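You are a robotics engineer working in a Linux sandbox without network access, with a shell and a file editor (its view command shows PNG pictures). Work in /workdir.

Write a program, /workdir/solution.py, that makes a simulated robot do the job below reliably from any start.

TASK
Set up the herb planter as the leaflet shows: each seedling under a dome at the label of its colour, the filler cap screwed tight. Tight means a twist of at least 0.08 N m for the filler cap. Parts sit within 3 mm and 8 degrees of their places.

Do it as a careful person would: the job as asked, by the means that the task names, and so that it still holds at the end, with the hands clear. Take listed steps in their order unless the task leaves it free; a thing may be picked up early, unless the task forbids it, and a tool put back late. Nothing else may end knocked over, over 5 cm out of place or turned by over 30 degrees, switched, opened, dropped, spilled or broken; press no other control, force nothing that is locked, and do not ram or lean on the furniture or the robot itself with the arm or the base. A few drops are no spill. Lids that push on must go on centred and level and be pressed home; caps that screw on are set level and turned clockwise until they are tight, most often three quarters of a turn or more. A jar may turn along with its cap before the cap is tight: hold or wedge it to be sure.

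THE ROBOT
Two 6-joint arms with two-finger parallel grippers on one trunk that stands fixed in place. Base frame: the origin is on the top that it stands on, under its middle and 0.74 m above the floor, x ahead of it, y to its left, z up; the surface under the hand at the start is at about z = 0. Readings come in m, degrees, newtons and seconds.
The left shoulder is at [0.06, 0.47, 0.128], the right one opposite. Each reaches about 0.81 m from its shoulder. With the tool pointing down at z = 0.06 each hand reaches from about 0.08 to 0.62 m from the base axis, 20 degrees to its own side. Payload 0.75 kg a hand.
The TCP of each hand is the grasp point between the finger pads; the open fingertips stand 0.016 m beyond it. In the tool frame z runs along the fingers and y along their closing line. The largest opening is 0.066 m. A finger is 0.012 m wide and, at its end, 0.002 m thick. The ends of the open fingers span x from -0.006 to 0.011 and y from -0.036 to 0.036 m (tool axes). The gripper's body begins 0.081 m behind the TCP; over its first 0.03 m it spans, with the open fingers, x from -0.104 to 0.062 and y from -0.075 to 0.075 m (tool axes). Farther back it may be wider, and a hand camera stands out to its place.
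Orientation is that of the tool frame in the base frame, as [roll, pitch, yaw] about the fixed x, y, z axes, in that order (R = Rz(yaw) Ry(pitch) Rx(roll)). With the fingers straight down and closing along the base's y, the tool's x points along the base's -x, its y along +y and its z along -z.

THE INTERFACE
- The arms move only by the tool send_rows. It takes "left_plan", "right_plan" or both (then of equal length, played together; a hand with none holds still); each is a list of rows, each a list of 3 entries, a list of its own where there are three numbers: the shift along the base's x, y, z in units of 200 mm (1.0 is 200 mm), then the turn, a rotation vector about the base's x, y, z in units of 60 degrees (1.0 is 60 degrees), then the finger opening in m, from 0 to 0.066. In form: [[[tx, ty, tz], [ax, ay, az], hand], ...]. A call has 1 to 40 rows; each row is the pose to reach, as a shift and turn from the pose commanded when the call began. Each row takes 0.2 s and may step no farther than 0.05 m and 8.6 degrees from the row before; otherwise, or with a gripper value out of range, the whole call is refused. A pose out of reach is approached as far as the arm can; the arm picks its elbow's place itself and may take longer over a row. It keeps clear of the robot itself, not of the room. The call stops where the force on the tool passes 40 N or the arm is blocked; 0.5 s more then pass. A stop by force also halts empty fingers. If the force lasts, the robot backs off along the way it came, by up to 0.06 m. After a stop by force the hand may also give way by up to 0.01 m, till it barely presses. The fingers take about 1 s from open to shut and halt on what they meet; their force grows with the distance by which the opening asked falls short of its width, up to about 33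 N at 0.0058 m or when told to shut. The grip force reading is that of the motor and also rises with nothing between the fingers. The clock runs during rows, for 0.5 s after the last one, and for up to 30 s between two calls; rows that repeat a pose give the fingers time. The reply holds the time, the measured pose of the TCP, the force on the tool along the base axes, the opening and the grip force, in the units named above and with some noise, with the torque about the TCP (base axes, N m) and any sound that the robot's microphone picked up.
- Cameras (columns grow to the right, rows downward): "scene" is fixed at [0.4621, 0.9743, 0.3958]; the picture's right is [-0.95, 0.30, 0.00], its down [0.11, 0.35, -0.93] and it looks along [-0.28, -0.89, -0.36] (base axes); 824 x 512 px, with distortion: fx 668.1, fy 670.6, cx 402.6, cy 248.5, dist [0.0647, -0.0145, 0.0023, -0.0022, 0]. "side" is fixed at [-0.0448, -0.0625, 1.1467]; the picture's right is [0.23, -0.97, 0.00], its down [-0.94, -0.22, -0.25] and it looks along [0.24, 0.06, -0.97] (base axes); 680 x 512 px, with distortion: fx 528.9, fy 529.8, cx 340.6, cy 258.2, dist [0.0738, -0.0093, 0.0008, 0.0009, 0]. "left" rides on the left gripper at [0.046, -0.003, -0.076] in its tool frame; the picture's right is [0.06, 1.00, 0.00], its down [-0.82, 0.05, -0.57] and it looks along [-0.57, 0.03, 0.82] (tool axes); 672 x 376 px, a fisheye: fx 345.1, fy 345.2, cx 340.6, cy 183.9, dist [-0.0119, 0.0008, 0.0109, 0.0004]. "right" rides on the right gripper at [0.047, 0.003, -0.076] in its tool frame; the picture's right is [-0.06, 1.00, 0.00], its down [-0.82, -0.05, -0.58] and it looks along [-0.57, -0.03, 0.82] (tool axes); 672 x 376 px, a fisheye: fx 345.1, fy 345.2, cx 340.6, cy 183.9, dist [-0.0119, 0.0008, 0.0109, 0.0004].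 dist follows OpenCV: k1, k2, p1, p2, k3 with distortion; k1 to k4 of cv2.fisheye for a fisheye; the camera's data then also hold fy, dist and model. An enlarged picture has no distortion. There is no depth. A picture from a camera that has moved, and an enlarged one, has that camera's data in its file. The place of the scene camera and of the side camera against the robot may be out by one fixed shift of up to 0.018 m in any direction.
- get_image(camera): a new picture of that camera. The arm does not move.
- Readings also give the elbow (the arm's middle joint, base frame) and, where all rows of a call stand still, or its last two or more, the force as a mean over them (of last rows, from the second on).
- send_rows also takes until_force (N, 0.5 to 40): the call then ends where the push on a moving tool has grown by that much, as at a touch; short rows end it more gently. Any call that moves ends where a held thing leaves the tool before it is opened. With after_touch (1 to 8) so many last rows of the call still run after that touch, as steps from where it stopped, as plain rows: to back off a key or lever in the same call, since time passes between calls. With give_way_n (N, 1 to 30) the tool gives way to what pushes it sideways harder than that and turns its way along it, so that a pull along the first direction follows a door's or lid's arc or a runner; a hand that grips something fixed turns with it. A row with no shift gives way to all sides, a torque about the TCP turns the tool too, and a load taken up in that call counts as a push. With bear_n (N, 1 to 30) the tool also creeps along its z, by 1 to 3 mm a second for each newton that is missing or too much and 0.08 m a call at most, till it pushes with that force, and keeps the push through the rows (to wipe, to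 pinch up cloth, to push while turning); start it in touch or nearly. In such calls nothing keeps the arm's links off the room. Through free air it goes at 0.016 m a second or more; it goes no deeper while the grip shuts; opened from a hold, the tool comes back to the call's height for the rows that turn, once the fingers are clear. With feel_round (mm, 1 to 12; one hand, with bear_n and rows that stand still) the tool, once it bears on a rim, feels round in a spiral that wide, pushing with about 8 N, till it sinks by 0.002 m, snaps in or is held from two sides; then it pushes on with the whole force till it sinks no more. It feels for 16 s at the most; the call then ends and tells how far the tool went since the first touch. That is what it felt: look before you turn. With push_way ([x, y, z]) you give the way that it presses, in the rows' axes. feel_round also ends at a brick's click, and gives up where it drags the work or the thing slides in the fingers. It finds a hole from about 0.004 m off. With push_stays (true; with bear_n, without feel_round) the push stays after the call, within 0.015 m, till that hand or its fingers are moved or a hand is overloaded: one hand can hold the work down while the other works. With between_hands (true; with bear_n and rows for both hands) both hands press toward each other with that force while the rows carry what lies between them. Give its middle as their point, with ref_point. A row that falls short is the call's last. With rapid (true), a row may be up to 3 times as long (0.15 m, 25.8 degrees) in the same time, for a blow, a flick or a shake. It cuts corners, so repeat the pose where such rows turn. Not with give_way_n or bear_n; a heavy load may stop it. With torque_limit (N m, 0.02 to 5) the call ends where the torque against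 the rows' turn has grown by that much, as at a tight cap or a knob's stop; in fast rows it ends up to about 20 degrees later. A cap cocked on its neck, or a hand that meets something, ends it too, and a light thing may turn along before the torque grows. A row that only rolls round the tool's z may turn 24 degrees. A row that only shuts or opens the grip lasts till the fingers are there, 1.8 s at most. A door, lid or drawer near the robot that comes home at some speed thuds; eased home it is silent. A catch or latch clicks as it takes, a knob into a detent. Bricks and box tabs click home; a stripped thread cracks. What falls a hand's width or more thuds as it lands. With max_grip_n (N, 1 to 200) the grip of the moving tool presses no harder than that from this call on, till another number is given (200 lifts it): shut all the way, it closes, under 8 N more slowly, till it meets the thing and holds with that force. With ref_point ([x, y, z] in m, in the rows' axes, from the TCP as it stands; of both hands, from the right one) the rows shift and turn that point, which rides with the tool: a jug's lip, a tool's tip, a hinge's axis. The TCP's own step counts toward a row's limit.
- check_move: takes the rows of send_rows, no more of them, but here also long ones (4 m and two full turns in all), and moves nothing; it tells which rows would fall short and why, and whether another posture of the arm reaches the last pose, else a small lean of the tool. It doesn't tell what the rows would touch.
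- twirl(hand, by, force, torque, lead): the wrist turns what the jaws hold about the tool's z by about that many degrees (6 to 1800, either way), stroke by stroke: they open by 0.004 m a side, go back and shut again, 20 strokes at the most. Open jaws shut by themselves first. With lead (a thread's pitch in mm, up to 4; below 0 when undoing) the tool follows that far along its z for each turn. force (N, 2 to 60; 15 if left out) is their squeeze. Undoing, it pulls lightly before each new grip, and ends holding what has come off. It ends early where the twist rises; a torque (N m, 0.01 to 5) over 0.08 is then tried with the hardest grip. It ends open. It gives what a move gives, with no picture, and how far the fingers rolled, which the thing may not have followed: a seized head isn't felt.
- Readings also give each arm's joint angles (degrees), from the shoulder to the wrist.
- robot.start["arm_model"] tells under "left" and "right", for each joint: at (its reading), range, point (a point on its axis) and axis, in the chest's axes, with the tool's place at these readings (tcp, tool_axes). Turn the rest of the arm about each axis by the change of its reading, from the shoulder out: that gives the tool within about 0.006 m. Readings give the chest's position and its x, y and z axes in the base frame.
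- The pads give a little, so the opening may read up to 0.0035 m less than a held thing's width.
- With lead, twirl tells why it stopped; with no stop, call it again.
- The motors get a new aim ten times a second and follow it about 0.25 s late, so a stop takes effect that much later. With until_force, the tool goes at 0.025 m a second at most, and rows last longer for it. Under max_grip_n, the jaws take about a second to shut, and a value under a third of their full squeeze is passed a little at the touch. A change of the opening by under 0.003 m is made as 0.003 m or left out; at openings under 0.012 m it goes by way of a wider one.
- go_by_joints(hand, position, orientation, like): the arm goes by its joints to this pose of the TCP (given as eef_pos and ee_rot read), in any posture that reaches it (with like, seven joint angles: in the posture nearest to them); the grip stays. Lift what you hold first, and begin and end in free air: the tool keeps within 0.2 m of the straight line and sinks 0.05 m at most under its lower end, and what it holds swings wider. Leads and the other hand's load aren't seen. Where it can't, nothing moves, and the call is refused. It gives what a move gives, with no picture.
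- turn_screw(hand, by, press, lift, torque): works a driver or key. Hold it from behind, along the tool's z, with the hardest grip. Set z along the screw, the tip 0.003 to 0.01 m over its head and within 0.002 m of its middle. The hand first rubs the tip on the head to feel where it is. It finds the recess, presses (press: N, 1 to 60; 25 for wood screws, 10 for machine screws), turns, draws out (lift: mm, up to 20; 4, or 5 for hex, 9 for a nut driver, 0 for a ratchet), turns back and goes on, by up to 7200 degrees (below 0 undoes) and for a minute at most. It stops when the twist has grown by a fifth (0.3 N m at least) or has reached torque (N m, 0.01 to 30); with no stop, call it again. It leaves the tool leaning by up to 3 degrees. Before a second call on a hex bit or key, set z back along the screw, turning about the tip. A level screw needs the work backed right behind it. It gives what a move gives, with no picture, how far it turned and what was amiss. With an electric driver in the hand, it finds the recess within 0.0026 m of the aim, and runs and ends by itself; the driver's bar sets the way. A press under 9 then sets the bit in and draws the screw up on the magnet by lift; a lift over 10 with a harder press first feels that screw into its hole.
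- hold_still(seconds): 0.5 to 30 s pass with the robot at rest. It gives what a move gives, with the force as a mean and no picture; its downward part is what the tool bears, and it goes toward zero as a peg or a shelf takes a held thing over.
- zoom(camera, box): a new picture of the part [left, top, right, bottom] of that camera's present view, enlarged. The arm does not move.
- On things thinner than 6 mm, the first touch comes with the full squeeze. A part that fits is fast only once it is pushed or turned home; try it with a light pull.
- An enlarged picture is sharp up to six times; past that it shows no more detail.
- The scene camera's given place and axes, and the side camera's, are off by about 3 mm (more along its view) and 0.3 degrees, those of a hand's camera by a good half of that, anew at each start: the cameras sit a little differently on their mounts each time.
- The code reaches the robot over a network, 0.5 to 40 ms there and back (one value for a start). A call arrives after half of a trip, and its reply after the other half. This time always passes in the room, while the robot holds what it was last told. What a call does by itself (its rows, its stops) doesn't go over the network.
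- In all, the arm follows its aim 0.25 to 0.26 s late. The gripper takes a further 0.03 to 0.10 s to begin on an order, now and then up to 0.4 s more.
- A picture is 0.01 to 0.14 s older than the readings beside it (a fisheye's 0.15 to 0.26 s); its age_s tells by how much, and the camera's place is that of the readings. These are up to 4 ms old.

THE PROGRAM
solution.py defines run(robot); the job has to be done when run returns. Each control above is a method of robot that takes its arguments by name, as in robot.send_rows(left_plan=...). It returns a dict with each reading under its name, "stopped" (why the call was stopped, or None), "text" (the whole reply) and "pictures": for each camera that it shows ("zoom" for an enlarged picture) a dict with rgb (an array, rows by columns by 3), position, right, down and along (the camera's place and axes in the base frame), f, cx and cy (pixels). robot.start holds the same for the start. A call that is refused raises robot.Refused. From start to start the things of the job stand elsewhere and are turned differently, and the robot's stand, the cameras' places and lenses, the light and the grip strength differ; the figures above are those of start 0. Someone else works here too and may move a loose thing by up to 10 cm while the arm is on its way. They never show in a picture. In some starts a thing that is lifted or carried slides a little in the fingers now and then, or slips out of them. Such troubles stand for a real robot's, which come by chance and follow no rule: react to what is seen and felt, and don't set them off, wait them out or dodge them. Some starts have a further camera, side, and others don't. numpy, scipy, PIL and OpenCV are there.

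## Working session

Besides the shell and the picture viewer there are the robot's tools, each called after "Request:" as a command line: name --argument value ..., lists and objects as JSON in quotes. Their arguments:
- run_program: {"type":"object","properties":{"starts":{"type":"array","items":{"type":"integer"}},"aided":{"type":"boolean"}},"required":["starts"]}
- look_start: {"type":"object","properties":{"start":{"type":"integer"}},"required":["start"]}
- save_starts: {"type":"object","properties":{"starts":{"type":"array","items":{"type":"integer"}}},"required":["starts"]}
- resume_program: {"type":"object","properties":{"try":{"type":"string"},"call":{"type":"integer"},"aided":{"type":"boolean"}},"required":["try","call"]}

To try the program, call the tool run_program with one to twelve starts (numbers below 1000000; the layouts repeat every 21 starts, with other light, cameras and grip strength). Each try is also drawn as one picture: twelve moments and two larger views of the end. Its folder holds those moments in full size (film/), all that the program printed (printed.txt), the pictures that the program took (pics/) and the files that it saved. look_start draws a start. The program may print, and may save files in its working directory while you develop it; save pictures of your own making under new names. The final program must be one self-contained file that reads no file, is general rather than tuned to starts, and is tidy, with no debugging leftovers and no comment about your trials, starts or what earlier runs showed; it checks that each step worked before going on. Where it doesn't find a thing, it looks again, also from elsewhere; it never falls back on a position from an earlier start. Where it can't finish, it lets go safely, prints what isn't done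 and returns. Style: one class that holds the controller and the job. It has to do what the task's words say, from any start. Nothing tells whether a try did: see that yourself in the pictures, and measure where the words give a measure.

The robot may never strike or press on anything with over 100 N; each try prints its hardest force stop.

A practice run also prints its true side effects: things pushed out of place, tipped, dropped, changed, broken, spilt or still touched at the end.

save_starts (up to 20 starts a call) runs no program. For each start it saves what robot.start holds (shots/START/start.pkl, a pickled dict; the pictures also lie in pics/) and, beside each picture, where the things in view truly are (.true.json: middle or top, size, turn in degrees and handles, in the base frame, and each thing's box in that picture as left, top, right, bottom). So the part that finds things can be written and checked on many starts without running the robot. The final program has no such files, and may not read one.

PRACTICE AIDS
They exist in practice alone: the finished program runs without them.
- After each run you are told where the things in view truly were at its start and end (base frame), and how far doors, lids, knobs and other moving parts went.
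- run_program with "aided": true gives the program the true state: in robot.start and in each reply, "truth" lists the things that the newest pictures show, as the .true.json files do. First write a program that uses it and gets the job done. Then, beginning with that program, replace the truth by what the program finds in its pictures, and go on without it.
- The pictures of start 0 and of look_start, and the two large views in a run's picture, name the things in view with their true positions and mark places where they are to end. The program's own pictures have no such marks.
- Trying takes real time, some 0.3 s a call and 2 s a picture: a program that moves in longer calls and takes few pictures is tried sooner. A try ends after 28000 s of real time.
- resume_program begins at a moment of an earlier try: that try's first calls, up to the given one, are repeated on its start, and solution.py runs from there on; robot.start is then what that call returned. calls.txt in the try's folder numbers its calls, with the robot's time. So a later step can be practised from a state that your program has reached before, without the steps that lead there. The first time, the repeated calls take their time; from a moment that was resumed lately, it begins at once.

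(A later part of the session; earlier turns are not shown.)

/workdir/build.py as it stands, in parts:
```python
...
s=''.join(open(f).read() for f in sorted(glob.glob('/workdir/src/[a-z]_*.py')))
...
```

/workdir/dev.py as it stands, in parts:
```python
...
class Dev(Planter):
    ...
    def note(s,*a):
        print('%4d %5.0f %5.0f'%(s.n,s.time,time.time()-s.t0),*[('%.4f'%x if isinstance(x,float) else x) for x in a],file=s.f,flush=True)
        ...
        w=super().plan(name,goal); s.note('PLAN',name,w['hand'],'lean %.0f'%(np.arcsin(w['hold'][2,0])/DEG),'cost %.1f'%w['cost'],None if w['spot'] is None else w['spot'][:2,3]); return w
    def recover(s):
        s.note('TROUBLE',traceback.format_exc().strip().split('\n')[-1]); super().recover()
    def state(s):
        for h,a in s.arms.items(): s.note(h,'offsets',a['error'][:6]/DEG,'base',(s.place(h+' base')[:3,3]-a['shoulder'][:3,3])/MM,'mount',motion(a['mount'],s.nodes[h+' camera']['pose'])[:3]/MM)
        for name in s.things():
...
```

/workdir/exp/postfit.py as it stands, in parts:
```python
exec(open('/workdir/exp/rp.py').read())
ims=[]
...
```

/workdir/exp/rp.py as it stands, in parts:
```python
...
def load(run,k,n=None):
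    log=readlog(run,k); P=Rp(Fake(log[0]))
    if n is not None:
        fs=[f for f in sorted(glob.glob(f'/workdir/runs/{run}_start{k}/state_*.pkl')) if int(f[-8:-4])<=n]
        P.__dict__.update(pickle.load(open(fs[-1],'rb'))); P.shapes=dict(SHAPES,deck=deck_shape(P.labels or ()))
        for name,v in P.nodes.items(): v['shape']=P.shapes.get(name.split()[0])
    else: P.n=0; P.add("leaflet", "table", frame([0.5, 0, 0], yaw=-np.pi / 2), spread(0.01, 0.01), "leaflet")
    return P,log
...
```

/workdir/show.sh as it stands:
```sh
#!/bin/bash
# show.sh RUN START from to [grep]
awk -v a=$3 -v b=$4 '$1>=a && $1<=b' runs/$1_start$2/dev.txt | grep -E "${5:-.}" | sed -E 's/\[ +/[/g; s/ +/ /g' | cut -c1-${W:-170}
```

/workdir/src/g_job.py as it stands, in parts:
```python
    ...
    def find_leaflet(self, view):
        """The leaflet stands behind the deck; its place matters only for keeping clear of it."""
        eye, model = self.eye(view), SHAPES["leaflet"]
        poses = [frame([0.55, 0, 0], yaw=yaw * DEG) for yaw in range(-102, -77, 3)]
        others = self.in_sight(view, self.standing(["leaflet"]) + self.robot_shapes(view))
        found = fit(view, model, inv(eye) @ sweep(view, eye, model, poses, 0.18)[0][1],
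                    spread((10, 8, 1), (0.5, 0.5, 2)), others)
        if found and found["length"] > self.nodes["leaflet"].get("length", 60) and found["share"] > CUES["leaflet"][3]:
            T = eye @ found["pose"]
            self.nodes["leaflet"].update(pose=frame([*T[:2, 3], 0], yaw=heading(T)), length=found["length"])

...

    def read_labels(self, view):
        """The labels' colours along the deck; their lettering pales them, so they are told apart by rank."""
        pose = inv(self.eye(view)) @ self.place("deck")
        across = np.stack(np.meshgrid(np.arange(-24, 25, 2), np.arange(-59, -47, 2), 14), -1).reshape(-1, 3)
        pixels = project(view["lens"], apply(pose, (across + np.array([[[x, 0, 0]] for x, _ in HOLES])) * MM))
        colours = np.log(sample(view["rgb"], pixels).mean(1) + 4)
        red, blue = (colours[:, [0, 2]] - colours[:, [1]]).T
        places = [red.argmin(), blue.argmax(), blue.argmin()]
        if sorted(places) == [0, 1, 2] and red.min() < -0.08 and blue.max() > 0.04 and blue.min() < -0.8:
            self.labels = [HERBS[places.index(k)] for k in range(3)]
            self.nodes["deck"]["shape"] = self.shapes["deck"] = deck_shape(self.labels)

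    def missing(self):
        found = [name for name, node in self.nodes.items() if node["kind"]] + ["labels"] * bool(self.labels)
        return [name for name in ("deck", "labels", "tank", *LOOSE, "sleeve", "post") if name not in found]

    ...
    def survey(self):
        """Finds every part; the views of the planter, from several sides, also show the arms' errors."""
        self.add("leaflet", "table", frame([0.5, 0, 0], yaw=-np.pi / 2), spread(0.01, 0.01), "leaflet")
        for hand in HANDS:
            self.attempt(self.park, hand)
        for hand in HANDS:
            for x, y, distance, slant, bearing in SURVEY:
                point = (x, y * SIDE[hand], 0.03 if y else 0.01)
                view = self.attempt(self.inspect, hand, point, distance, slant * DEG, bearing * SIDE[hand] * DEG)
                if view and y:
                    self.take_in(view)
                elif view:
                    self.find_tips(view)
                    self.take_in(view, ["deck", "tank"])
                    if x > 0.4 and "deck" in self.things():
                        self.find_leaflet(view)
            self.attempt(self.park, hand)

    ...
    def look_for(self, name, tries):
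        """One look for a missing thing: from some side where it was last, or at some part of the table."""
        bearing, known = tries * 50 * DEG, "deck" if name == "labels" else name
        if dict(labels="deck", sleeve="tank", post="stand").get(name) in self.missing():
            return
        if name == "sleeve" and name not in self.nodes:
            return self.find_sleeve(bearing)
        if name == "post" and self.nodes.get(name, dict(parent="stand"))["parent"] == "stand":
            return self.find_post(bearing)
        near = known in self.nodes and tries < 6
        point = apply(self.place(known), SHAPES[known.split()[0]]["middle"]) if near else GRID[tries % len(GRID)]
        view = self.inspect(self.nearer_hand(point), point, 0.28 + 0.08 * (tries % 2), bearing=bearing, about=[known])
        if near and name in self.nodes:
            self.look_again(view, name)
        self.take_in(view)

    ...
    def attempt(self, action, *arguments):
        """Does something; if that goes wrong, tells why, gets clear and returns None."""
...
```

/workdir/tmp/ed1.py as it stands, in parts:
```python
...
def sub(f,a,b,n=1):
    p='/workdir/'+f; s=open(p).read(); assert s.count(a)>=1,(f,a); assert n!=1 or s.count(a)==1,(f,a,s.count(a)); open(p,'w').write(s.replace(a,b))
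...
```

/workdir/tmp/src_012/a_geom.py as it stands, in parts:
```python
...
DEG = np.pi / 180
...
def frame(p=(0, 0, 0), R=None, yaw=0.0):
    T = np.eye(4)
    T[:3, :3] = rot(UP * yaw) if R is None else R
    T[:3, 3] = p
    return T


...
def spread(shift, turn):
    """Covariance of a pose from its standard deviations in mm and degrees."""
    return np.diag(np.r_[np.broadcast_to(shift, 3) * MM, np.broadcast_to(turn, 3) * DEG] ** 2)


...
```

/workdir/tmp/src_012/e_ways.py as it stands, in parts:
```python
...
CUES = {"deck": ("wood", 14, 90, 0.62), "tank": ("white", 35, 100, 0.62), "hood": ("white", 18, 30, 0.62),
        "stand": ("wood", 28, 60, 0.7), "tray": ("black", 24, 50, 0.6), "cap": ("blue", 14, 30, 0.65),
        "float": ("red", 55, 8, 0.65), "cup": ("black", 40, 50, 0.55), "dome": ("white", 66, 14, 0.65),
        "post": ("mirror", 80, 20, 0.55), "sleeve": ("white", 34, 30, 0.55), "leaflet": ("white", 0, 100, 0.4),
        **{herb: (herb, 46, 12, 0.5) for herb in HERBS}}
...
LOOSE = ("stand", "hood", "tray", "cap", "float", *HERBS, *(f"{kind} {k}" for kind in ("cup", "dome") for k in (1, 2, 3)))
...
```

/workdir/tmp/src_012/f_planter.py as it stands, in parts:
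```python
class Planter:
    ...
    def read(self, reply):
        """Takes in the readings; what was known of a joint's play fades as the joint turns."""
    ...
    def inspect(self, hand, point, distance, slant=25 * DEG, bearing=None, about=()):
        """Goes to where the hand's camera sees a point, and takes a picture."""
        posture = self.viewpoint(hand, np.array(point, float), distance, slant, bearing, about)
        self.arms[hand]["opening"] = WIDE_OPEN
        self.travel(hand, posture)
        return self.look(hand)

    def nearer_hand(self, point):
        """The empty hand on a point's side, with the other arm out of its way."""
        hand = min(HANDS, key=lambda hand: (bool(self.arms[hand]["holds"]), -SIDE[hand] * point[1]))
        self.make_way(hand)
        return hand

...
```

```bash
cd /workdir && cat > tmp/e.py <<'E'
exec(open('/workdir/tmp/ed1.py').read())
e,f,g='src/e_ways.py','src/f_planter.py','src/g_job.py'
sub(g,'''        if found and found["length"] > self.nodes["leaflet"].get("length", 60) and found["share"] > CUES["leaflet"][3]:''',
'''        if found and found["length"] > max(self.nodes["leaflet"]["length"], 60) and found["share"] > CUES["leaflet"][3]:''')
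sub(g,'''        found = [name for name, node in self.nodes.items() if node["kind"]] + ["labels"] * bool(self.labels)
        return [name for name in ("deck", "labels", "tank", *LOOSE, "sleeve", "post") if name not in found]''',
'''        found = [name for name, node in self.nodes.items() if node["kind"] and node.get("length", 1)]
        found += ["labels"] * bool(self.labels)
        return [name for name in ("deck", "labels", "tank", "leaflet", *LOOSE, "sleeve", "post") if name not in found]''')
sub(g,'''spread(0.01, 0.01), "leaflet")
''','''spread(0.01, 0.01), "leaflet")
        self.nodes["leaflet"]["length"] = 0
''')
sub(g,'''        if name == "sleeve" and name not in self.nodes:
''','''        if name == "leaflet":
            point = (0.43, 0.06 * np.sin(2 * tries + 1), 0.01)
            return self.find_leaflet(self.inspect(self.nearer_hand(point), point, 0.4, 25 * DEG, np.sin(bearing) / 2))
        if name == "sleeve" and name not in self.nodes:
''')
sub('exp/dry.py','''    def read_labels(''','''    def find_leaflet(s,view):
        lf=pickle.load(open('/workdir/exp/leaf.pkl','rb'))[int(sys.argv[1])]; s.k=getattr(s,'k',0)+1
        if s.k>3: s.nodes['leaflet'].update(pose=frame([lf[1],lf[2],0],yaw=lf[3]),length=100)
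    def read_labels(''')
sub('exp/rp.py','spread(0.01, 0.01), "leaflet")','spread(0.01, 0.01), "leaflet"); P.nodes["leaflet"]["length"]=0')
E
python3 tmp/e.py && python3 build.py dev && timeout 550 python3 exp/dry.py 3; rm -r tmp/src_012; cp -r src tmp/src_012
```

```text
1989 lines
The planter is set up.
calls 536 real 31
```

Request:
run_program --starts '[22,23,26,27,29,31,32,35,37,38,39,40]' --aided true

```text
start 22: the program ran to its end; ended at 508 s after 189 calls; force stops 0; side effects: none; picture: runs/012_start22/film.png
truly, at the start (base frame, m): planter tank middle [0.254, 0.05, 0.035], turned -86.0 degrees; level float middle [0.135, -0.069, 0.045], turned -35.0 degrees; planter deck middle [0.438, 0.067, 0.021], turned -85.0 degrees; planting cup middle [0.178, 0.299, 0.024], turned -86.0 degrees; basil seedling middle [0.368, 0.281, 0.044], turned -96.0 degrees; seedling dome middle [0.3, -0.162, 0.035], turned -3.0 degrees; planting cup middle [0.264, 0.344, 0.024], turned 24.0 degrees; shiso seedling middle [0.388, 0.513, 0.04], turned 109.0 degrees; seedling dome middle [0.227, -0.258, 0.035], turned -90.0 degrees; planting cup middle [0.306, 0.55, 0.024], turned -101.0 degrees; chive seedling middle [0.375, 0.356, 0.044], turned -26.0 degrees; seedling dome middle [0.238, -0.388, 0.035], turned 39.0 degrees; lamp post middle [0.464, -0.325, 0.084], turned -116.0 degrees; lamp hood middle [0.513, 0.475, 0.015], turned -86.0 degrees; filler cap middle [0.468, -0.24, 0.008], turned 89.0 degrees; post holder middle [0.464, -0.325, 0.014], turned -116.0 degrees
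truly, at the end (base frame, m): planter tank middle [0.254, 0.05, 0.035], turned -86.0 degrees; level float middle [0.302, -0.071, 0.053], turned -45.0 degrees; planter deck middle [0.254, 0.049, 0.085], turned -86.0 degrees; planting cup middle [0.178, 0.299, 0.024], turned -86.0 degrees; basil seedling middle [0.368, 0.281, 0.044], turned -96.0 degrees; seedling dome middle [0.3, -0.162, 0.035], turned -3.0 degrees; planting cup middle [0.264, 0.344, 0.024], turned 24.0 degrees; shiso seedling middle [0.388, 0.513, 0.04], turned 109.0 degrees; seedling dome middle [0.227, -0.258, 0.035], turned -90.0 degrees; planting cup middle [0.306, 0.55, 0.024], turned -101.0 degrees; chive seedling middle [0.375, 0.356, 0.044], turned -26.0 degrees; seedling dome middle [0.238, -0.388, 0.035], turned 39.0 degrees; lamp post middle [0.464, -0.325, 0.084], turned -116.0 degrees; lamp hood middle [0.513, 0.475, 0.015], turned -86.0 degrees; filler cap middle [0.034, 0.081, 0.008], turned 126.0 degrees; seedling holder middle [0.375, 0.356, 0.012], turned -96.0 degrees
the cap is not where it was
the left arm was stopped: out of reach
the left arm was stopped: out of reach
the left arm was stopped: out of reach
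the left arm was stopped: out of reach
the left arm was stopped: out of reach
the left arm was stopped: out of reach
the left arm was stopped: out of reach
the left arm was stopped: out of reach
the left arm was stopped: out of reach
the left arm was stopped: out of reach
the left arm was stopped: out of reach
the left arm was stopped: out of reach
Not done: cap, cup 1, cup 2, cup 3, green, purple, yellow, dome 1, dome 2, dome 3, post, hood
calls 189 real 582

start 23: the program ran to its end; ended at 1142 s after 435 calls; force stops 0; side effects: none; picture: runs/012_start23/film.png
truly, at the start (base frame, m): planter tank middle [0.185, 0.01, 0.035], turned -90.0 degrees; level float middle [0.503, -0.29, 0.045], turned 100.0 degrees; planter deck middle [0.424, -0.035, 0.021], turned -80.0 degrees; planting cup middle [0.27, 0.453, 0.024], turned -95.0 degrees; basil seedling middle [0.366, 0.168, 0.04], turned -104.0 degrees; seedling dome middle [0.248, -0.188, 0.035], turned -87.0 degrees; planting cup middle [0.079, 0.306, 0.024], turned 133.0 degrees; shiso seedling middle [0.372, 0.392, 0.044], turned -50.0 degrees; seedling dome middle [0.211, -0.274, 0.035], turned -5.0 degrees; planting cup middle [0.17, 0.292, 0.024], turned -84.0 degrees; chive seedling middle [0.378, 0.317, 0.044], turned -15.0 degrees; seedling dome middle [0.147, -0.355, 0.035], turned 49.0 degrees; lamp post middle [0.33, -0.413, 0.084], turned -123.0 degrees; lamp hood middle [0.518, 0.417, 0.015], turned -88.0 degrees; filler cap middle [0.35, -0.25, 0.008], turned -124.0 degrees; post holder middle [0.33, -0.413, 0.014], turned -123.0 degrees
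truly, at the end (base frame, m): planter tank middle [0.185, 0.01, 0.035], turned -90.0 degrees; level float middle [0.223, -0.115, 0.053], turned 128.0 degrees; planter deck middle [0.184, 0.009, 0.085], turned -90.0 degrees; planting cup middle [0.172, -0.076, 0.066], turned -36.0 degrees; basil seedling middle [0.174, 0.093, 0.086], turned -135.0 degrees; seedling dome middle [0.171, 0.009, 0.116], turned -73.0 degrees; planting cup middle [0.172, 0.009, 0.066], turned 162.0 degrees; shiso seedling middle [0.173, 0.008, 0.086], turned -111.0 degrees; seedling dome middle [0.173, 0.094, 0.116], turned 175.0 degrees; planting cup middle [0.173, 0.094, 0.066], turned -100.0 degrees; chive seedling middle [0.171, -0.076, 0.086], turned 75.0 degrees; seedling dome middle [0.172, -0.076, 0.116], turned 64.0 degrees; lamp post middle [0.226, 0.009, 0.159], turned 90.0 degrees; lamp hood middle [0.195, 0.009, 0.227], turned -90.0 degrees; filler cap middle [0.226, 0.135, 0.086], turned -109.0 degrees; post holder middle [0.329, -0.414, 0.014], turned -123.0 degrees
The planter is set up.
calls 435 real 1315

start 26: the program ran to its end; ended at 1171 s after 446 calls; force stops 0; side effects: none; picture: runs/012_start26/film.png
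truly, at the start (base frame, m): planter tank middle [0.207, 0.088, 0.035], turned -83.0 degrees; level float middle [0.288, -0.206, 0.045], turned -47.0 degrees; planter deck middle [0.41, -0.026, 0.021], turned -97.0 degrees; planting cup middle [0.101, 0.309, 0.024], turned -108.0 degrees; basil seedling middle [0.325, 0.326, 0.044], turned -87.0 degrees; seedling dome middle [0.169, -0.218, 0.035], turned -4.0 degrees; planting cup middle [0.23, 0.369, 0.024], turned -111.0 degrees; shiso seedling middle [0.317, 0.476, 0.044], turned -52.0 degrees; seedling dome middle [0.059, -0.323, 0.035], turned 33.0 degrees; planting cup middle [0.21, 0.525, 0.024], turned -58.0 degrees; chive seedling middle [0.321, 0.401, 0.044], turned -17.0 degrees; seedling dome middle [0.289, -0.347, 0.035], turned 88.0 degrees; lamp post middle [0.394, -0.319, 0.084], turned -103.0 degrees; lamp hood middle [0.434, 0.285, 0.015], turned -96.0 degrees; filler cap middle [0.25, -0.13, 0.008], turned -165.0 degrees; post holder middle [0.394, -0.319, 0.014], turned -103.0 degrees
truly, at the end (base frame, m): planter tank middle [0.205, 0.09, 0.035], turned -82.0 degrees; level float middle [0.261, -0.028, 0.053], turned -29.0 degrees; planter deck middle [0.205, 0.089, 0.085], turned -82.0 degrees; planting cup middle [0.204, 0.004, 0.066], turned -100.0 degrees; basil seedling middle [0.183, 0.17, 0.086], turned -124.0 degrees; seedling dome middle [0.205, 0.004, 0.116], turned -11.0 degrees; planting cup middle [0.182, 0.171, 0.066], turned -147.0 degrees; shiso seedling middle [0.195, 0.087, 0.086], turned -120.0 degrees; seedling dome middle [0.194, 0.088, 0.116], turned 175.0 degrees; planting cup middle [0.194, 0.088, 0.066], turned -112.0 degrees; chive seedling middle [0.205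, 0.003, 0.086], turned -70.0 degrees; seedling dome middle [0.182, 0.171, 0.116], turned -41.0 degrees; lamp post middle [0.247, 0.095, 0.159], turned 98.0 degrees; lamp hood middle [0.216, 0.091, 0.228], turned -82.0 degrees; filler cap middle [0.229, 0.219, 0.086], turned 99.0 degrees; seedling holder middle [0.321, 0.401, 0.012], turned -87.0 degrees
the dome 1 is not where it was
The planter is set up.
calls 446 real 1344

start 27: the program ran to its end; ended at 865 s after 306 calls; force stops 1, the hardest at 40 N; side effects: none; picture: runs/012_start27/film.png
truly, at the start (base frame, m): planter tank middle [0.26, 0.03, 0.035], turned -83.0 degrees; level float middle [0.418, -0.129, 0.045], turned 155.0 degrees; planter deck middle [0.432, 0.066, 0.021], turned -87.0 degrees; planting cup middle [0.209, 0.294, 0.024], turned 22.0 degrees; basil seedling middle [0.337, 0.303, 0.044], turned -90.0 degrees; seedling dome middle [0.305, -0.201, 0.035], turned 1.0 degrees; planting cup middle [0.086, 0.339, 0.024], turned 105.0 degrees; shiso seedling middle [0.418, 0.549, 0.04], turned 53.0 degrees; seedling dome middle [0.049, -0.125, 0.035], turned -95.0 degrees; planting cup middle [0.271, 0.554, 0.024], turned 92.0 degrees; chive seedling middle [0.337, 0.378, 0.044], turned -20.0 degrees; seedling dome middle [0.281, -0.303, 0.035], turned 166.0 degrees; lamp post middle [0.392, -0.332, 0.084], turned -76.0 degrees; lamp hood middle [0.544, 0.384, 0.015], turned -11.0 degrees; filler cap middle [0.445, -0.22, 0.008], turned -3.0 degrees; seedling holder middle [0.337, 0.378, 0.012], turned -90.0 degrees
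truly, at the end (base frame, m): planter tank middle [0.26, 0.03, 0.035], turned -83.0 degrees; level float middle [0.313, -0.088, 0.053], turned 161.0 degrees; planter deck middle [0.259, 0.029, 0.085], turned -83.0 degrees; planting cup middle [0.238, 0.113, 0.066], turned -1.0 degrees; basil seedling middle [0.238, 0.112, 0.086], turned -129.0 degrees; seedling dome middle [0.305, -0.201, 0.035], turned 1.0 degrees; planting cup middle [0.258, -0.057, 0.066], turned -45.0 degrees; shiso seedling middle [0.417, 0.578, 0.019], turned 23.0 degrees; seedling dome middle [0.049, -0.125, 0.035], turned -95.0 degrees; planting cup middle [0.248, 0.028, 0.066], turned 37.0 degrees; chive seedling middle [0.337, 0.377, 0.044], turned -20.0 degrees; seedling dome middle [0.281, -0.303, 0.035], turned 166.0 degrees; lamp post middle [0.392, -0.332, 0.084], turned -76.0 degrees; lamp hood middle [0.544, 0.384, 0.015], turned -11.0 degrees; filler cap middle [0.285, 0.159, 0.086], turned 64.0 degrees; seedling holder middle [0.337, 0.377, 0.012], turned -90.0 degrees
the left arm was stopped: stopped in row 6 (left hand): the held thing left the tool; the commanded pose is now the measured one
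the purple cannot be found
the purple cannot be found
the purple cannot be found
the purple cannot be found
the purple cannot be found
the purple cannot be found
the purple cannot be found
the purple cannot be found
the purple cannot be found
the purple cannot be found
the purple cannot be found
the purple cannot be found
the purple cannot be found
Not done: purple, yellow, dome 1, dome 2, dome 3, post, hood
calls 306 real 984

start 29: the program ran to its end; ended at 1123 s after 424 calls; force stops 0; side effects: none; picture: runs/012_start29/film.png
truly, at the start (base frame, m): planter tank middle [0.193, 0.01, 0.035], turned -71.0 degrees; level float middle [0.326, -0.294, 0.045], turned -144.0 degrees; planter deck middle [0.417, 0.016, 0.021], turned -93.0 degrees; planting cup middle [0.14, 0.237, 0.024], turned 118.0 degrees; basil seedling middle [0.376, 0.266, 0.044], turned -92.0 degrees; seedling dome middle [0.233, -0.239, 0.035], turned -84.0 degrees; planting cup middle [0.166, 0.332, 0.024], turned 19.0 degrees; shiso seedling middle [0.326, 0.501, 0.04], turned 160.0 degrees; seedling dome middle [0.043, -0.292, 0.035], turned 76.0 degrees; planting cup middle [0.273, 0.241, 0.024], turned -115.0 degrees; chive seedling middle [0.378, 0.341, 0.044], turned -22.0 degrees; seedling dome middle [0.366, -0.43, 0.035], turned 169.0 degrees; lamp post middle [0.463, -0.343, 0.084], turned -73.0 degrees; lamp hood middle [0.562, 0.316, 0.015], turned -168.0 degrees; filler cap middle [0.394, -0.23, 0.008], turned -59.0 degrees; seedling holder middle [0.378, 0.341, 0.012], turned -92.0 degrees
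truly, at the end (base frame, m): planter tank middle [0.193, 0.01, 0.035], turned -71.0 degrees; level float middle [0.27, -0.095, 0.053], turned -111.0 degrees; planter deck middle [0.193, 0.01, 0.085], turned -71.0 degrees; planting cup middle [0.182, 0.006, 0.066], turned 78.0 degrees; basil seedling middle [0.154, 0.086, 0.086], turned -133.0 degrees; seedling dome middle [0.182, 0.006, 0.116], turned -66.0 degrees; planting cup middle [0.209, -0.075, 0.066], turned -144.0 degrees; shiso seedling middle [0.182, 0.006, 0.086], turned 89.0 degrees; seedling dome middle [0.21, -0.074, 0.116], turned 35.0 degrees; planting cup middle [0.154, 0.087, 0.066], turned -142.0 degrees; chive seedling middle [0.209, -0.074, 0.086], turned 102.0 degrees; seedling dome middle [0.154, 0.088, 0.116], turned 98.0 degrees; lamp post middle [0.233, 0.024, 0.159], turned 109.0 degrees; lamp hood middle [0.203, 0.014, 0.228], turned -71.0 degrees; filler cap middle [0.191, 0.143, 0.086], turned -41.0 degrees; seedling holder middle [0.378, 0.341, 0.012], turned -91.0 degrees
The planter is set up.
calls 424 real 1308

start 31: the program ran to its end; ended at 1272 s after 498 calls; force stops 0; side effects: none; picture: runs/012_start31/film.png
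truly, at the start (base frame, m): planter tank middle [0.271, -0.09, 0.035], turned -91.0 degrees; level float middle [0.357, -0.327, 0.045], turned 176.0 degrees; planter deck middle [0.446, -0.114, 0.021], turned -94.0 degrees; planting cup middle [0.145, 0.073, 0.024], turned 155.0 degrees; basil seedling middle [0.36, 0.149, 0.044], turned -90.0 degrees; seedling dome middle [0.279, -0.304, 0.035], turned -94.0 degrees; planting cup middle [0.274, 0.156, 0.024], turned 2.0 degrees; shiso seedling middle [0.409, 0.377, 0.04], turned -85.0 degrees; seedling dome middle [0.132, -0.269, 0.035], turned -113.0 degrees; planting cup middle [0.075, 0.228, 0.024], turned -93.0 degrees; chive seedling middle [0.27, 0.26, 0.04], turned -151.0 degrees; seedling dome middle [0.249, -0.408, 0.035], turned 13.0 degrees; lamp post middle [0.48, -0.474, 0.084], turned -101.0 degrees; lamp hood middle [0.471, 0.218, 0.015], turned 91.0 degrees; filler cap middle [0.373, -0.395, 0.008], turned 16.0 degrees; seedling holder middle [0.36, 0.224, 0.012], turned -90.0 degrees
truly, at the end (base frame, m): planter tank middle [0.268, -0.087, 0.035], turned -90.0 degrees; level float middle [0.308, -0.211, 0.053], turned -170.0 degrees; planter deck middle [0.268, -0.087, 0.085], turned -90.0 degrees; planting cup middle [0.256, -0.172, 0.066], turned 138.0 degrees; basil seedling middle [0.256, -0.003, 0.086], turned -120.0 degrees; seedling dome middle [0.255, -0.001, 0.116], turned -50.0 degrees; planting cup middle [0.256, -0.002, 0.066], turned 7.0 degrees; shiso seedling middle [0.256, -0.087, 0.086], turned 19.0 degrees; seedling dome middle [0.257, -0.172, 0.116], turned -129.0 degrees; planting cup middle [0.257, -0.087, 0.066], turned 127.0 degrees; chive seedling middle [0.257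, -0.172, 0.086], turned 16.0 degrees; seedling dome middle [0.256, -0.087, 0.116], turned 58.0 degrees; lamp post middle [0.31, -0.086, 0.159], turned -90.0 degrees; lamp hood middle [0.279, -0.086, 0.227], turned -90.0 degrees; filler cap middle [0.308, 0.04, 0.086], turned 16.0 degrees; post holder middle [0.479, -0.474, 0.014], turned -101.0 degrees
the fingers met something at the cap
the fingers met something at the cup 3
the fingers met something at the cup 3
The planter is set up.
calls 498 real 1405

start 32: the program ran to its end; ended at 1205 s after 458 calls; force stops 0; side effects: none; picture: runs/012_start32/film.png
truly, at the start (base frame, m): planter tank middle [0.286, 0.014, 0.035], turned -90.0 degrees; level float middle [0.075, -0.279, 0.045], turned 97.0 degrees; planter deck middle [0.445, -0.017, 0.021], turned -95.0 degrees; planting cup middle [0.166, 0.128, 0.024], turned -27.0 degrees; basil seedling middle [0.294, 0.235, 0.04], turned 9.0 degrees; seedling dome middle [0.108, -0.202, 0.035], turned 68.0 degrees; planting cup middle [0.199, 0.278, 0.024], turned 40.0 degrees; shiso seedling middle [0.372, 0.502, 0.04], turned -58.0 degrees; seedling dome middle [0.26, -0.214, 0.035], turned 88.0 degrees; planting cup middle [0.213, 0.484, 0.024], turned -156.0 degrees; chive seedling middle [0.378, 0.315, 0.044], turned -22.0 degrees; seedling dome middle [0.279, -0.422, 0.035], turned 175.0 degrees; lamp post middle [0.486, -0.341, 0.084], turned -90.0 degrees; lamp hood middle [0.488, 0.372, 0.015], turned -93.0 degrees; filler cap middle [0.285, -0.298, 0.008], turned 148.0 degrees; planter leaflet middle [0.649, 0.016, 0.133], turned -87.0 degrees
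truly, at the end (base frame, m): planter tank middle [0.287, 0.013, 0.035], turned -90.0 degrees; level float middle [0.326, -0.11, 0.053], turned 68.0 degrees; planter deck middle [0.287, 0.013, 0.085], turned -90.0 degrees; planting cup middle [0.274, -0.073, 0.066], turned 138.0 degrees; basil seedling middle [0.275, 0.098, 0.086], turned -6.0 degrees; seedling dome middle [0.275, 0.014, 0.116], turned -157.0 degrees; planting cup middle [0.275, 0.098, 0.066], turned 62.0 degrees; shiso seedling middle [0.275, 0.013, 0.086], turned -118.0 degrees; seedling dome middle [0.275, 0.098, 0.116], turned -46.0 degrees; planting cup middle [0.275, 0.014, 0.066], turned 165.0 degrees; chive seedling middle [0.275, -0.072, 0.086], turned 143.0 degrees; seedling dome middle [0.274, -0.072, 0.116], turned -140.0 degrees; lamp post middle [0.329, 0.013, 0.159], turned 90.0 degrees; lamp hood middle [0.297, 0.013, 0.227], turned -90.0 degrees; filler cap middle [0.328, 0.138, 0.086], turned 163.0 degrees; seedling holder middle [0.378, 0.315, 0.012], turned -92.0 degrees
the cup 1 is not where it was
The planter is set up.
calls 458 real 1459

start 35: the program ran to its end; ended at 1578 s after 509 calls; force stops 0; side effects: none; picture: runs/012_start35/film.png
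truly, at the start (base frame, m): planter tank middle [0.27, -0.086, 0.035], turned -90.0 degrees; level float middle [0.078, -0.311, 0.045], turned -124.0 degrees; planter deck middle [0.429, -0.093, 0.021], turned -87.0 degrees; planting cup middle [0.145, 0.079, 0.024], turned -175.0 degrees; basil seedling middle [0.317, 0.117, 0.04], turned 145.0 degrees; seedling dome middle [0.055, -0.157, 0.035], turned 145.0 degrees; planting cup middle [0.138, 0.197, 0.024], turned 130.0 degrees; shiso seedling middle [0.342, 0.334, 0.044], turned -49.0 degrees; seedling dome middle [0.273, -0.301, 0.035], turned 76.0 degrees; planting cup middle [0.194, 0.371, 0.024], turned 146.0 degrees; chive seedling middle [0.246, 0.216, 0.04], turned 173.0 degrees; seedling dome middle [0.283, -0.475, 0.035], turned 15.0 degrees; lamp post middle [0.456, -0.442, 0.084], turned -103.0 degrees; lamp hood middle [0.544, 0.302, 0.015], turned 36.0 degrees; filler cap middle [0.351, -0.286, 0.008], turned -41.0 degrees; seedling holder middle [0.35, 0.259, 0.012], turned -84.0 degrees
truly, at the end (base frame, m): planter tank middle [0.27, -0.086, 0.035], turned -90.0 degrees; level float middle [0.308, -0.21, 0.053], turned -168.0 degrees; planter deck middle [0.27, -0.087, 0.085], turned -90.0 degrees; planting cup middle [0.258, -0.171, 0.066], turned 155.0 degrees; basil seedling middle [0.259, -0.003, 0.086], turned 145.0 degrees; seedling dome middle [0.055, -0.157, 0.035], turned 145.0 degrees; planting cup middle [0.259, -0.087, 0.066], turned -19.0 degrees; shiso seedling middle [0.259, -0.088, 0.086], turned 117.0 degrees; seedling dome middle [0.142, -0.181, 0.035], turned 104.0 degrees; planting cup middle [0.259, -0.002, 0.066], turned 118.0 degrees; chive seedling middle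 [0.258, -0.172, 0.086], turned -37.0 degrees; seedling dome middle [0.283, -0.475, 0.035], turned 15.0 degrees; lamp post middle [0.456, -0.442, 0.084], turned -103.0 degrees; lamp hood middle [0.544, 0.302, 0.015], turned 36.0 degrees; filler cap middle [0.312, 0.039, 0.086], turned 81.0 degrees; post holder middle [0.456, -0.442, 0.014], turned -103.0 degrees
the tank is not where it was
the tank is not where it was
the tank is not where it was
the tank is not where it was
the tank is not where it was
the tank is not where it was
the tank is not where it was
the tank is not where it was
the tank is not where it was
the tank is not where it was
the tank is not where it was
the tank is not where it was
Not done: dome 1, dome 2, dome 3, post, hood
calls 509 real 1760

start 37: the program ran to its end; ended at 1526 s after 518 calls; force stops 0; side effects: none; picture: runs/012_start37/film.png
truly, at the start (base frame, m): planter tank middle [0.226, -0.092, 0.035], turned -99.0 degrees; level float middle [0.38, -0.319, 0.045], turned -91.0 degrees; planter deck middle [0.404, -0.066, 0.021], turned -91.0 degrees; planting cup middle [0.077, 0.139, 0.024], turned -36.0 degrees; basil seedling middle [0.363, 0.161, 0.044], turned -92.0 degrees; seedling dome middle [0.219, -0.303, 0.035], turned -90.0 degrees; planting cup middle [0.271, 0.159, 0.024], turned -7.0 degrees; shiso seedling middle [0.184, 0.286, 0.04], turned -133.0 degrees; seedling dome middle [0.299, -0.395, 0.035], turned -91.0 degrees; planting cup middle [0.208, 0.388, 0.024], turned -83.0 degrees; chive seedling middle [0.365, 0.236, 0.044], turned -22.0 degrees; seedling dome middle [0.217, -0.438, 0.035], turned 70.0 degrees; lamp post middle [0.416, -0.468, 0.084], turned -102.0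 degrees; lamp hood middle [0.515, 0.259, 0.015], turned -90.0 degrees; filler cap middle [0.435, -0.343, 0.008], turned -133.0 degrees; seedling holder middle [0.365, 0.236, 0.012], turned -92.0 degrees
truly, at the end (base frame, m): planter tank middle [0.226, -0.093, 0.035], turned -99.0 degrees; level float middle [0.246, -0.221, 0.053], turned -70.0 degrees; planter deck middle [0.227, -0.092, 0.085], turned -99.0 degrees; planting cup middle [0.215, -0.091, 0.066], turned -166.0 degrees; basil seedling middle [0.228, -0.008, 0.086], turned -116.0 degrees; seedling dome middle [0.219, -0.303, 0.035], turned -90.0 degrees; planting cup middle [0.202, -0.174, 0.066], turned 166.0 degrees; shiso seedling middle [0.216, -0.091, 0.086], turned 52.0 degrees; seedling dome middle [0.299, -0.395, 0.035], turned -91.0 degrees; planting cup middle [0.228, -0.007, 0.066], turned -121.0 degrees; chive seedling middle [0.202, -0.175, 0.086], turned 148.0 degrees; seedling dome middle [0.344, -0.177, 0.035], turned 99.0 degrees; lamp post middle [0.416, -0.468, 0.084], turned -102.0 degrees; lamp hood middle [0.515, 0.259, 0.015], turned -90.0 degrees; filler cap middle [0.286, 0.026, 0.086], turned 154.0 degrees; post holder middle [0.416, -0.468, 0.014], turned -102.0 degrees
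the fingers met something at the deck
the cap is not where it was
the tank is not where it was
the tank is not where it was
the tank is not where it was
the tank is not where it was
the tank is not where it was
the tank is not where it was
the tank is not where it was
the tank is not where it was
the tank is not where it was
the tank is not where it was
the tank is not where it was
the tank is not where it was
Not done: dome 1, dome 2, dome 3, post, hood
calls 518 real 1655

start 38: the program ran to its end; ended at 1103 s after 415 calls; force stops 0; side effects: none; picture: runs/012_start38/film.png
truly, at the start (base frame, m): planter tank middle [0.22, 0.012, 0.035], turned -104.0 degrees; level float middle [0.439, -0.321, 0.045], turned 82.0 degrees; planter deck middle [0.414, -0.058, 0.021], turned 95.0 degrees; planting cup middle [0.246, 0.225, 0.024], turned -74.0 degrees; basil seedling middle [0.36, 0.249, 0.044], turned -90.0 degrees; seedling dome middle [0.283, -0.231, 0.035], turned -91.0 degrees; planting cup middle [0.153, 0.23, 0.024], turned 154.0 degrees; shiso seedling middle [0.302, 0.476, 0.04], turned 12.0 degrees; seedling dome middle [0.215, -0.31, 0.035], turned -174.0 degrees; planting cup middle [0.209, 0.405, 0.024], turned 3.0 degrees; chive seedling middle [0.279, 0.319, 0.04], turned 136.0 degrees; seedling dome middle [0.281, -0.48, 0.035], turned 112.0 degrees; lamp post middle [0.376, -0.42, 0.084], turned -91.0 degrees; lamp hood middle [0.459, 0.379, 0.015], turned 89.0 degrees; filler cap middle [0.367, -0.266, 0.008], turned -57.0 degrees; seedling holder middle [0.36, 0.324, 0.012], turned -90.0 degrees
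truly, at the end (base frame, m): planter tank middle [0.22, 0.012, 0.035], turned -104.0 degrees; level float middle [0.227, -0.118, 0.053], turned 128.0 degrees; planter deck middle [0.22, 0.012, 0.085], turned -105.0 degrees; planting cup middle [0.209, 0.015, 0.066], turned -59.0 degrees; basil seedling middle [0.23, 0.096, 0.086], turned -120.0 degrees; seedling dome middle [0.209, 0.014, 0.116], turned -61.0 degrees; planting cup middle [0.187, -0.067, 0.066], turned -87.0 degrees; shiso seedling middle [0.209, 0.014, 0.086], turned -63.0 degrees; seedling dome middle [0.23, 0.098, 0.116], turned 51.0 degrees; planting cup middle [0.23, 0.097, 0.066], turned -42.0 degrees; chive seedling middle [0.187, -0.067, 0.086], turned -44.0 degrees; seedling dome middle [0.187, -0.068, 0.116], turned -173.0 degrees; lamp post middle [0.261, 0.001, 0.159], turned -105.0 degrees; lamp hood middle [0.23, 0.01, 0.228], turned -105.0 degrees; filler cap middle [0.292, 0.124, 0.086], turned -39.0 degrees; post holder middle [0.376, -0.42, 0.014], turned -91.0 degrees
The planter is set up.
calls 415 real 1253

start 39: the program ran to its end; ended at 1151 s after 438 calls; force stops 0; side effects: none; picture: runs/012_start39/film.png
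truly, at the start (base frame, m): planter tank middle [0.23, -0.057, 0.035], turned 87.0 degrees; level float middle [0.366, -0.37, 0.045], turned 85.0 degrees; planter deck middle [0.429, -0.061, 0.021], turned -93.0 degrees; planting cup middle [0.07, 0.181, 0.024], turned 74.0 degrees; basil seedling middle [0.361, 0.17, 0.044], turned -90.0 degrees; seedling dome middle [0.067, -0.264, 0.035], turned -23.0 degrees; planting cup middle [0.205, 0.15, 0.024], turned -89.0 degrees; shiso seedling middle [0.27, 0.307, 0.04], turned -101.0 degrees; seedling dome middle [0.237, -0.428, 0.035], turned -16.0 degrees; planting cup middle [0.346, 0.423, 0.024], turned -145.0 degrees; chive seedling middle [0.361, 0.245, 0.044], turned -20.0 degrees; seedling dome middle [0.199, -0.601, 0.035], turned 67.0 degrees; lamp post middle [0.385, -0.469, 0.084], turned -67.0 degrees; lamp hood middle [0.459, 0.265, 0.015], turned -90.0 degrees; filler cap middle [0.18, -0.253, 0.008], turned -22.0 degrees; seedling holder middle [0.361, 0.245, 0.012], turned -90.0 degrees
truly, at the end (base frame, m): planter tank middle [0.229, -0.07, 0.035], turned 87.0 degrees; level float middle [0.196, 0.056, 0.053], turned -99.0 degrees; planter deck middle [0.229, -0.071, 0.085], turned 87.0 degrees; planting cup middle [0.245, 0.013, 0.066], turned 101.0 degrees; basil seedling middle [0.236, -0.157, 0.086], turned 13.0 degrees; seedling dome middle [0.245, 0.013, 0.116], turned -43.0 degrees; planting cup middle [0.241, -0.072, 0.066], turned 118.0 degrees; shiso seedling middle [0.242, -0.073, 0.086], turned 1.0 degrees; seedling dome middle [0.236, -0.156, 0.116], turned 26.0 degrees; planting cup middle [0.236, -0.156, 0.066], turned -57.0 degrees; chive seedling middle [0.245, 0.011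, 0.086], turned -52.0 degrees; seedling dome middle [0.242, -0.072, 0.116], turned 171.0 degrees; lamp post middle [0.187, -0.069, 0.159], turned 87.0 degrees; lamp hood middle [0.218, -0.07, 0.228], turned 87.0 degrees; filler cap middle [0.182, -0.195, 0.086], turned 172.0 degrees; post holder middle [0.385, -0.469, 0.014], turned -67.0 degrees
The planter is set up.
calls 438 real 1305

start 40: the program ran to its end; ended at 1186 s after 450 calls; force stops 0; side effects: none; picture: runs/012_start40/film.png
truly, at the start (base frame, m): planter tank middle [0.231, -0.072, 0.035], turned -86.0 degrees; level float middle [0.275, -0.259, 0.045], turned -52.0 degrees; planter deck middle [0.423, -0.078, 0.021], turned -85.0 degrees; planting cup middle [0.169, 0.157, 0.024], turned 124.0 degrees; basil seedling middle [0.264, 0.141, 0.04], turned -91.0 degrees; seedling dome middle [0.079, -0.265, 0.035], turned 8.0 degrees; planting cup middle [0.308, 0.383, 0.024], turned 107.0 degrees; shiso seedling middle [0.36, 0.299, 0.044], turned -55.0 degrees; seedling dome middle [0.251, -0.33, 0.035], turned 10.0 degrees; planting cup middle [0.23, 0.254, 0.024], turned -137.0 degrees; chive seedling middle [0.36, 0.224, 0.044], turned -20.0 degrees; seedling dome middle [0.282, -0.438, 0.035], turned -135.0 degrees; lamp post middle [0.481, -0.451, 0.084], turned -123.0 degrees; lamp hood middle [0.523, 0.287, 0.015], turned -132.0 degrees; filler cap middle [0.48, -0.279, 0.008], turned 76.0 degrees; seedling holder middle [0.36, 0.224, 0.012], turned -90.0 degrees
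truly, at the end (base frame, m): planter tank middle [0.231, -0.072, 0.035], turned -86.0 degrees; level float middle [0.28, -0.193, 0.053], turned -48.0 degrees; planter deck middle [0.232, -0.071, 0.085], turned -86.0 degrees; planting cup middle [0.226, -0.157, 0.066], turned -48.0 degrees; basil seedling middle [0.214, 0.011, 0.086], turned -101.0 degrees; seedling dome middle [0.221, -0.07, 0.116], turned -18.0 degrees; planting cup middle [0.22, -0.071, 0.066], turned -101.0 degrees; shiso seedling middle [0.22, -0.072, 0.086], turned 115.0 degrees; seedling dome middle [0.214, 0.011, 0.116], turned 44.0 degrees; planting cup middle [0.214, 0.012, 0.066], turned -163.0 degrees; chive seedling middle [0.227, -0.158, 0.086], turned 150.0 degrees; seedling dome middle [0.226, -0.156, 0.116], turned -86.0 degrees; lamp post middle [0.274, -0.068, 0.159], turned -86.0 degrees; lamp hood middle [0.242, -0.07, 0.227], turned -86.0 degrees; filler cap middle [0.263, 0.058, 0.086], turned 155.0 degrees; post holder middle [0.481, -0.451, 0.014], turned -124.0 degrees
the fingers met something at the deck
The planter is set up.
calls 450 real 1338
```

```bash
cd /workdir; W=175 ./show.sh 012 22 130 180 'PLAN|TROUBLE|REPLY|cap|travel|FOUND' | head -42
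```

```text
 131 374 440 cap True sh 0.81 len 56 shown 1.00 chi 0.2 d [-0.05 -0.42 0.32] [0.02 0.06 -0.01] err [-2.27 -0.62 0.02] tilt 0.0/0
 131 374 440 PLAN cap left lean 0 cost 0.3 None
 133 388 450 travel right miss [0.28 0.08 -0.00 -0.13 0.04 0.19] q [9.56 -24.60 100.37 -3.17 103.02 7.16]
 135 399 456 travel left miss [0.12 0.21 -0.09 0.04 -0.06 0.00] q [-83.86 18.38 98.97 1.74 62.21 19.14]
 136 399 459 cap False sh 0.00 len 0 shown 1.00 chi 0.0 d [-0.01 -0.00 0.00] [-0.00 0.00 -0.00] err [75.73 -20.62 0.02] tilt 0.0/0
 136 399 459 TROUBLE NoneType: None
 137 405 462 travel left miss [0.09 0.06 -0.23 -0.04 0.20 0.13] q [-68.88 18.21 60.40 -2.85 102.83 107.83]
 138 405 466 cap False sh 0.00 len 0 shown 1.00 chi 0.0 d [-0.00 0.00 -0.00] [0.00 0.00 -0.00] err [75.73 -20.62 0.02] tilt 0.0/0
 138 405 467 cap True sh 0.98 len 23 shown 1.00 chi 0.4 d [1.53 -0.16 -0.19] [-0.02 -0.03 0.00] err [-2.08 0.37 -0.01] tilt 0.0/0
 138 405 467 FOUND cap [31.92 81.36 -0.01] err [-2.08 0.37 -0.01] tilt 0.0/0
 138 405 467 PLAN cap left lean 0 cost 0.8 None
 140 421 478 travel left miss [0.05 0.05 -0.02 -0.16 0.02 0.16] q [-94.42 14.71 104.73 1.92 60.13 -21.48]
 141 421 481 cap True sh 0.99 len 70 shown 1.00 chi 1.1 d [-0.81 -0.12 -0.39] [-0.10 -0.10 -0.00] err [-2.67 0.33 -0.05] tilt 0.0/0
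 142 422 483 REPLY None ["left hand out of reach, approached as far as the arm can: row 3 (row 3: the arm would meet the robot's body; short by 0.007 m and 0.0 degrees)"]
 142 422 483 TROUBLE NoneType: None
 143 424 486 PLAN cap left lean 0 cost 0.8 None
 144 427 489 travel left miss [-0.16 -0.68 -0.14 0.37 -0.09 -0.67] q [-94.20 15.52 104.76 1.15 60.20 -20.58]
 145 427 492 cap True sh 0.99 len 73 shown 1.00 chi 0.5 d [0.06 0.11 -0.27] [-0.15 -0.07 -0.00] err [-1.47 0.30 0.01] tilt 0.0/0
 146 428 493 REPLY None ["left hand out of reach, approached as far as the arm can: row 1 (row 1: the arm would meet the robot's body; short by 0.003 m and 0.0 degrees)"]
 146 428 493 TROUBLE NoneType: None
 147 431 496 PLAN cap left lean 0 cost 0.8 None
 148 433 498 travel left miss [0.26 -0.65 -0.42 -0.19 0.28 0.75] q [-94.60 15.50 105.03 1.70 59.83 -21.97]
 149 433 500 cap True sh 0.98 len 73 shown 1.00 chi 3.6 d [-0.23 -1.06 -0.02] [-0.15 -0.17 -0.00] err [-1.33 0.13 0.01] tilt 0.0/0
 150 435 502 REPLY None ["left hand out of reach, approached as far as the arm can: row 2 (row 2: the arm would meet the robot's body; short by 0.008 m and 0.0 degrees)"]
 150 435 502 TROUBLE NoneType: None
 151 437 506 PLAN cap left lean 0 cost 0.8 None
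 152 440 508 travel left miss [-0.09 -0.57 -0.25 -0.17 0.44 0.00] q [-94.25 15.46 104.76 1.65 59.68 -21.19]
 153 440 510 cap True sh 0.99 len 74 shown 1.00 chi 0.8 d [0.11 0.42 -0.36] [-0.01 -0.02 0.00] err [-1.08 0.14 0.02] tilt 0.0/0
 154 441 512 REPLY None ["left hand out of reach, approached as far as the arm can: row 1 (row 1: the arm would meet the robot's body; short by 0.006 m and 0.0 degrees)"]
 154 441 512 TROUBLE NoneType: None
 155 443 514 PLAN cap left lean 0 cost 0.8 None
 156 446 516 travel left miss [0.15 -0.47 -0.22 0.05 0.13 0.35] q [-94.48 15.40 104.73 1.42 60.03 -21.49]
 157 446 518 cap True sh 0.98 len 72 shown 1.00 chi 0.7 d [-0.02 0.35 -0.29] [-0.08 -0.05 -0.00] err [-0.92 0.09 0.04] tilt 0.0/0
 158 447 519 REPLY None ["left hand out of reach, approached as far as the arm can: row 2 (row 2: the arm would meet the robot's body; short by 0.009 m and 0.0 degrees)"]
 158 447 519 TROUBLE NoneType: None
 159 449 522 PLAN cap left lean 0 cost 0.8 None
 160 452 524 travel left miss [0.12 -0.56 -0.46 -0.21 0.47 0.55] q [-94.45 15.47 104.99 1.68 59.67 -21.71]
 161 452 526 cap True sh 0.99 len 74 shown 1.00 chi 1.2 d [-0.15 -0.27 -0.21] [-0.16 -0.16 -0.00] err [-0.95 0.07 0.03] tilt 0.0/0
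 162 453 527 REPLY None ["left hand out of reach, approached as far as the arm can: row 2 (row 2: the arm would meet the robot's body; short by 0.008 m and 0.0 degrees)"]
 162 453 527 TROUBLE NoneType: None
 163 455 529 PLAN cap left lean 0 cost 0.8 None
 164 458 531 travel left miss [0.01 -0.56 -0.00 -0.01 -0.14 -0.49] q [-94.35 15.47 104.52 1.49 60.27 -20.69]
```

```bash
cd /workdir && for k in 35 37; do n=$(grep 'STATE before dome 1' runs/012_start$k/dev.txt | awk '{print $1}'); m=$(grep -m1 'TROUBLE.*tank' runs/012_start$k/dev.txt | awk '{print $1}'); echo $k $n $m; W=150 ./show.sh 012 $k $((m-3)) $m | tail -22; done
```

```text
35 324
37 340
```

```bash
cd /workdir && python3 - <<'E'
import re
p='dev.py'; s=open(p).read()
s=s.replace("""    def recover(s):
        s.note('TROUBLE',traceback.format_exc().strip().split('\\n')[-1]); super().recover()
""","""    def attempt(s,action,*a):
        def logged(*a):
            try: return action(*a)
            except RuntimeError as e: s.note('TROUBLE',e); raise
        return super().attempt(logged,*a)
""")
open(p,'w').write(s)
E
for k in 35 37; do n=$(grep 'STATE before dome 1' runs/012_start$k/dev.txt | awk '{print $1}'); m=$(awk -v n=$n '$1>=n && /TROUBLE/{print $1; exit}' runs/012_start$k/dev.txt); echo $k $n $m; W=150 ./show.sh 012 $k $((m-3)) $m | tail -24; done
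```

```text
35 324 336
 333 928 1083 steer right free miss [-0.66 -0.56 -0.54] rot [-0.06 0.05 0.06] z 130.8
 335 940 1093 travel right miss [-0.04 -0.25 0.34 -0.05 0.09 0.06] q [65.64 34.75 41.76 2.91 104.26 -6.85]
 336 940 1095 look right tcp [254.61 4.51 211.11]
 336 940 1095 deck False sh 0.55 len 47 shown 0.12 chi 1.1 d [0.58 -0.25 -0.43] [-0.05 -0.14 -0.01] err [-3.84 2.01 3.08] tilt 0.1/0 yaw 0.5
 336 940 1096 tray True sh 1.00 len 51 shown 0.61 chi 0.9 d [-0.57 0.12 -0.89] [0.05 0.16 -0.08] err [-8.78 2.61 -0.11] tilt 0.1/0 yaw 0.5
 336 940 1096 deck False sh 0.56 len 48 shown 0.12 chi 0.1 d [0.32 -0.12 -0.27] [-0.03 -0.03 -0.02] err [-3.86 2.01 3.09] tilt 0.1/0 yaw 0.5
 336 940 1096 tray True sh 1.00 len 51 shown 0.61 chi 0.0 d [-0.28 -0.06 -0.18] [0.03 0.03 -0.06] err [-8.78 2.61 -0.11] tilt 0.1/0 yaw 0.5
 336 940 1097 deck False sh 0.56 len 48 shown 0.12 chi 0.0 d [0.18 -0.07 -0.26] [-0.02 0.02 0.02] err [-3.86 2.01 3.09] tilt 0.1/0 yaw 0.5
 336 940 1097 tray True sh 1.00 len 51 shown 0.61 chi 0.0 d [-0.19 0.05 0.11] [0.03 0.01 -0.03] err [-8.78 2.61 -0.11] tilt 0.1/0 yaw 0.5
 336 940 1097 TROUBLE NoneType: None
37 340 353
 350 918 1055 steer right free miss [-0.88 0.69 -1.26] rot [-0.24 0.03 0.33] z 131.0
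 352 932 1068 travel right miss [-0.19 -0.04 -0.14 0.33 -0.06 -0.02] q [70.02 30.93 48.67 -0.72 102.34 2.86]
 353 932 1070 look right tcp [233.38 -4.12 211.68]
 353 932 1070 deck False sh 0.53 len 44 shown 0.12 chi 0.8 d [0.60 0.14 -0.34] [-0.02 -0.16 -0.03] err [3.70 -1.14 3.14] tilt 0.1/0 yaw -0.3
 353 932 1070 tray True sh 1.00 len 51 shown 0.62 chi 0.1 d [-0.20 0.10 -0.23] [0.00 0.06 0.01] err [7.77 -2.95 -0.19] tilt 0.1/0 yaw -0.4
 353 932 1070 deck False sh 0.53 len 44 shown 0.12 chi 0.1 d [0.63 0.20 -0.34] [-0.01 -0.11 -0.02] err [3.70 -1.14 3.14] tilt 0.1/0 yaw -0.3
 353 932 1071 tray True sh 1.00 len 51 shown 0.62 chi 0.0 d [-0.23 0.05 0.09] [-0.00 0.03 0.01] err [7.77 -2.95 -0.19] tilt 0.1/0 yaw -0.4
 353 932 1071 deck False sh 0.53 len 44 shown 0.12 chi 0.0 d [0.58 0.18 -0.37] [-0.00 -0.10 -0.02] err [3.70 -1.14 3.14] tilt 0.1/0 yaw -0.3
 353 932 1071 tray True sh 1.00 len 51 shown 0.62 chi 0.0 d [-0.44 0.15 0.33] [0.00 0.03 0.01] err [7.77 -2.95 -0.19] tilt 0.1/0 yaw -0.4
 353 932 1071 TROUBLE NoneType: None
```

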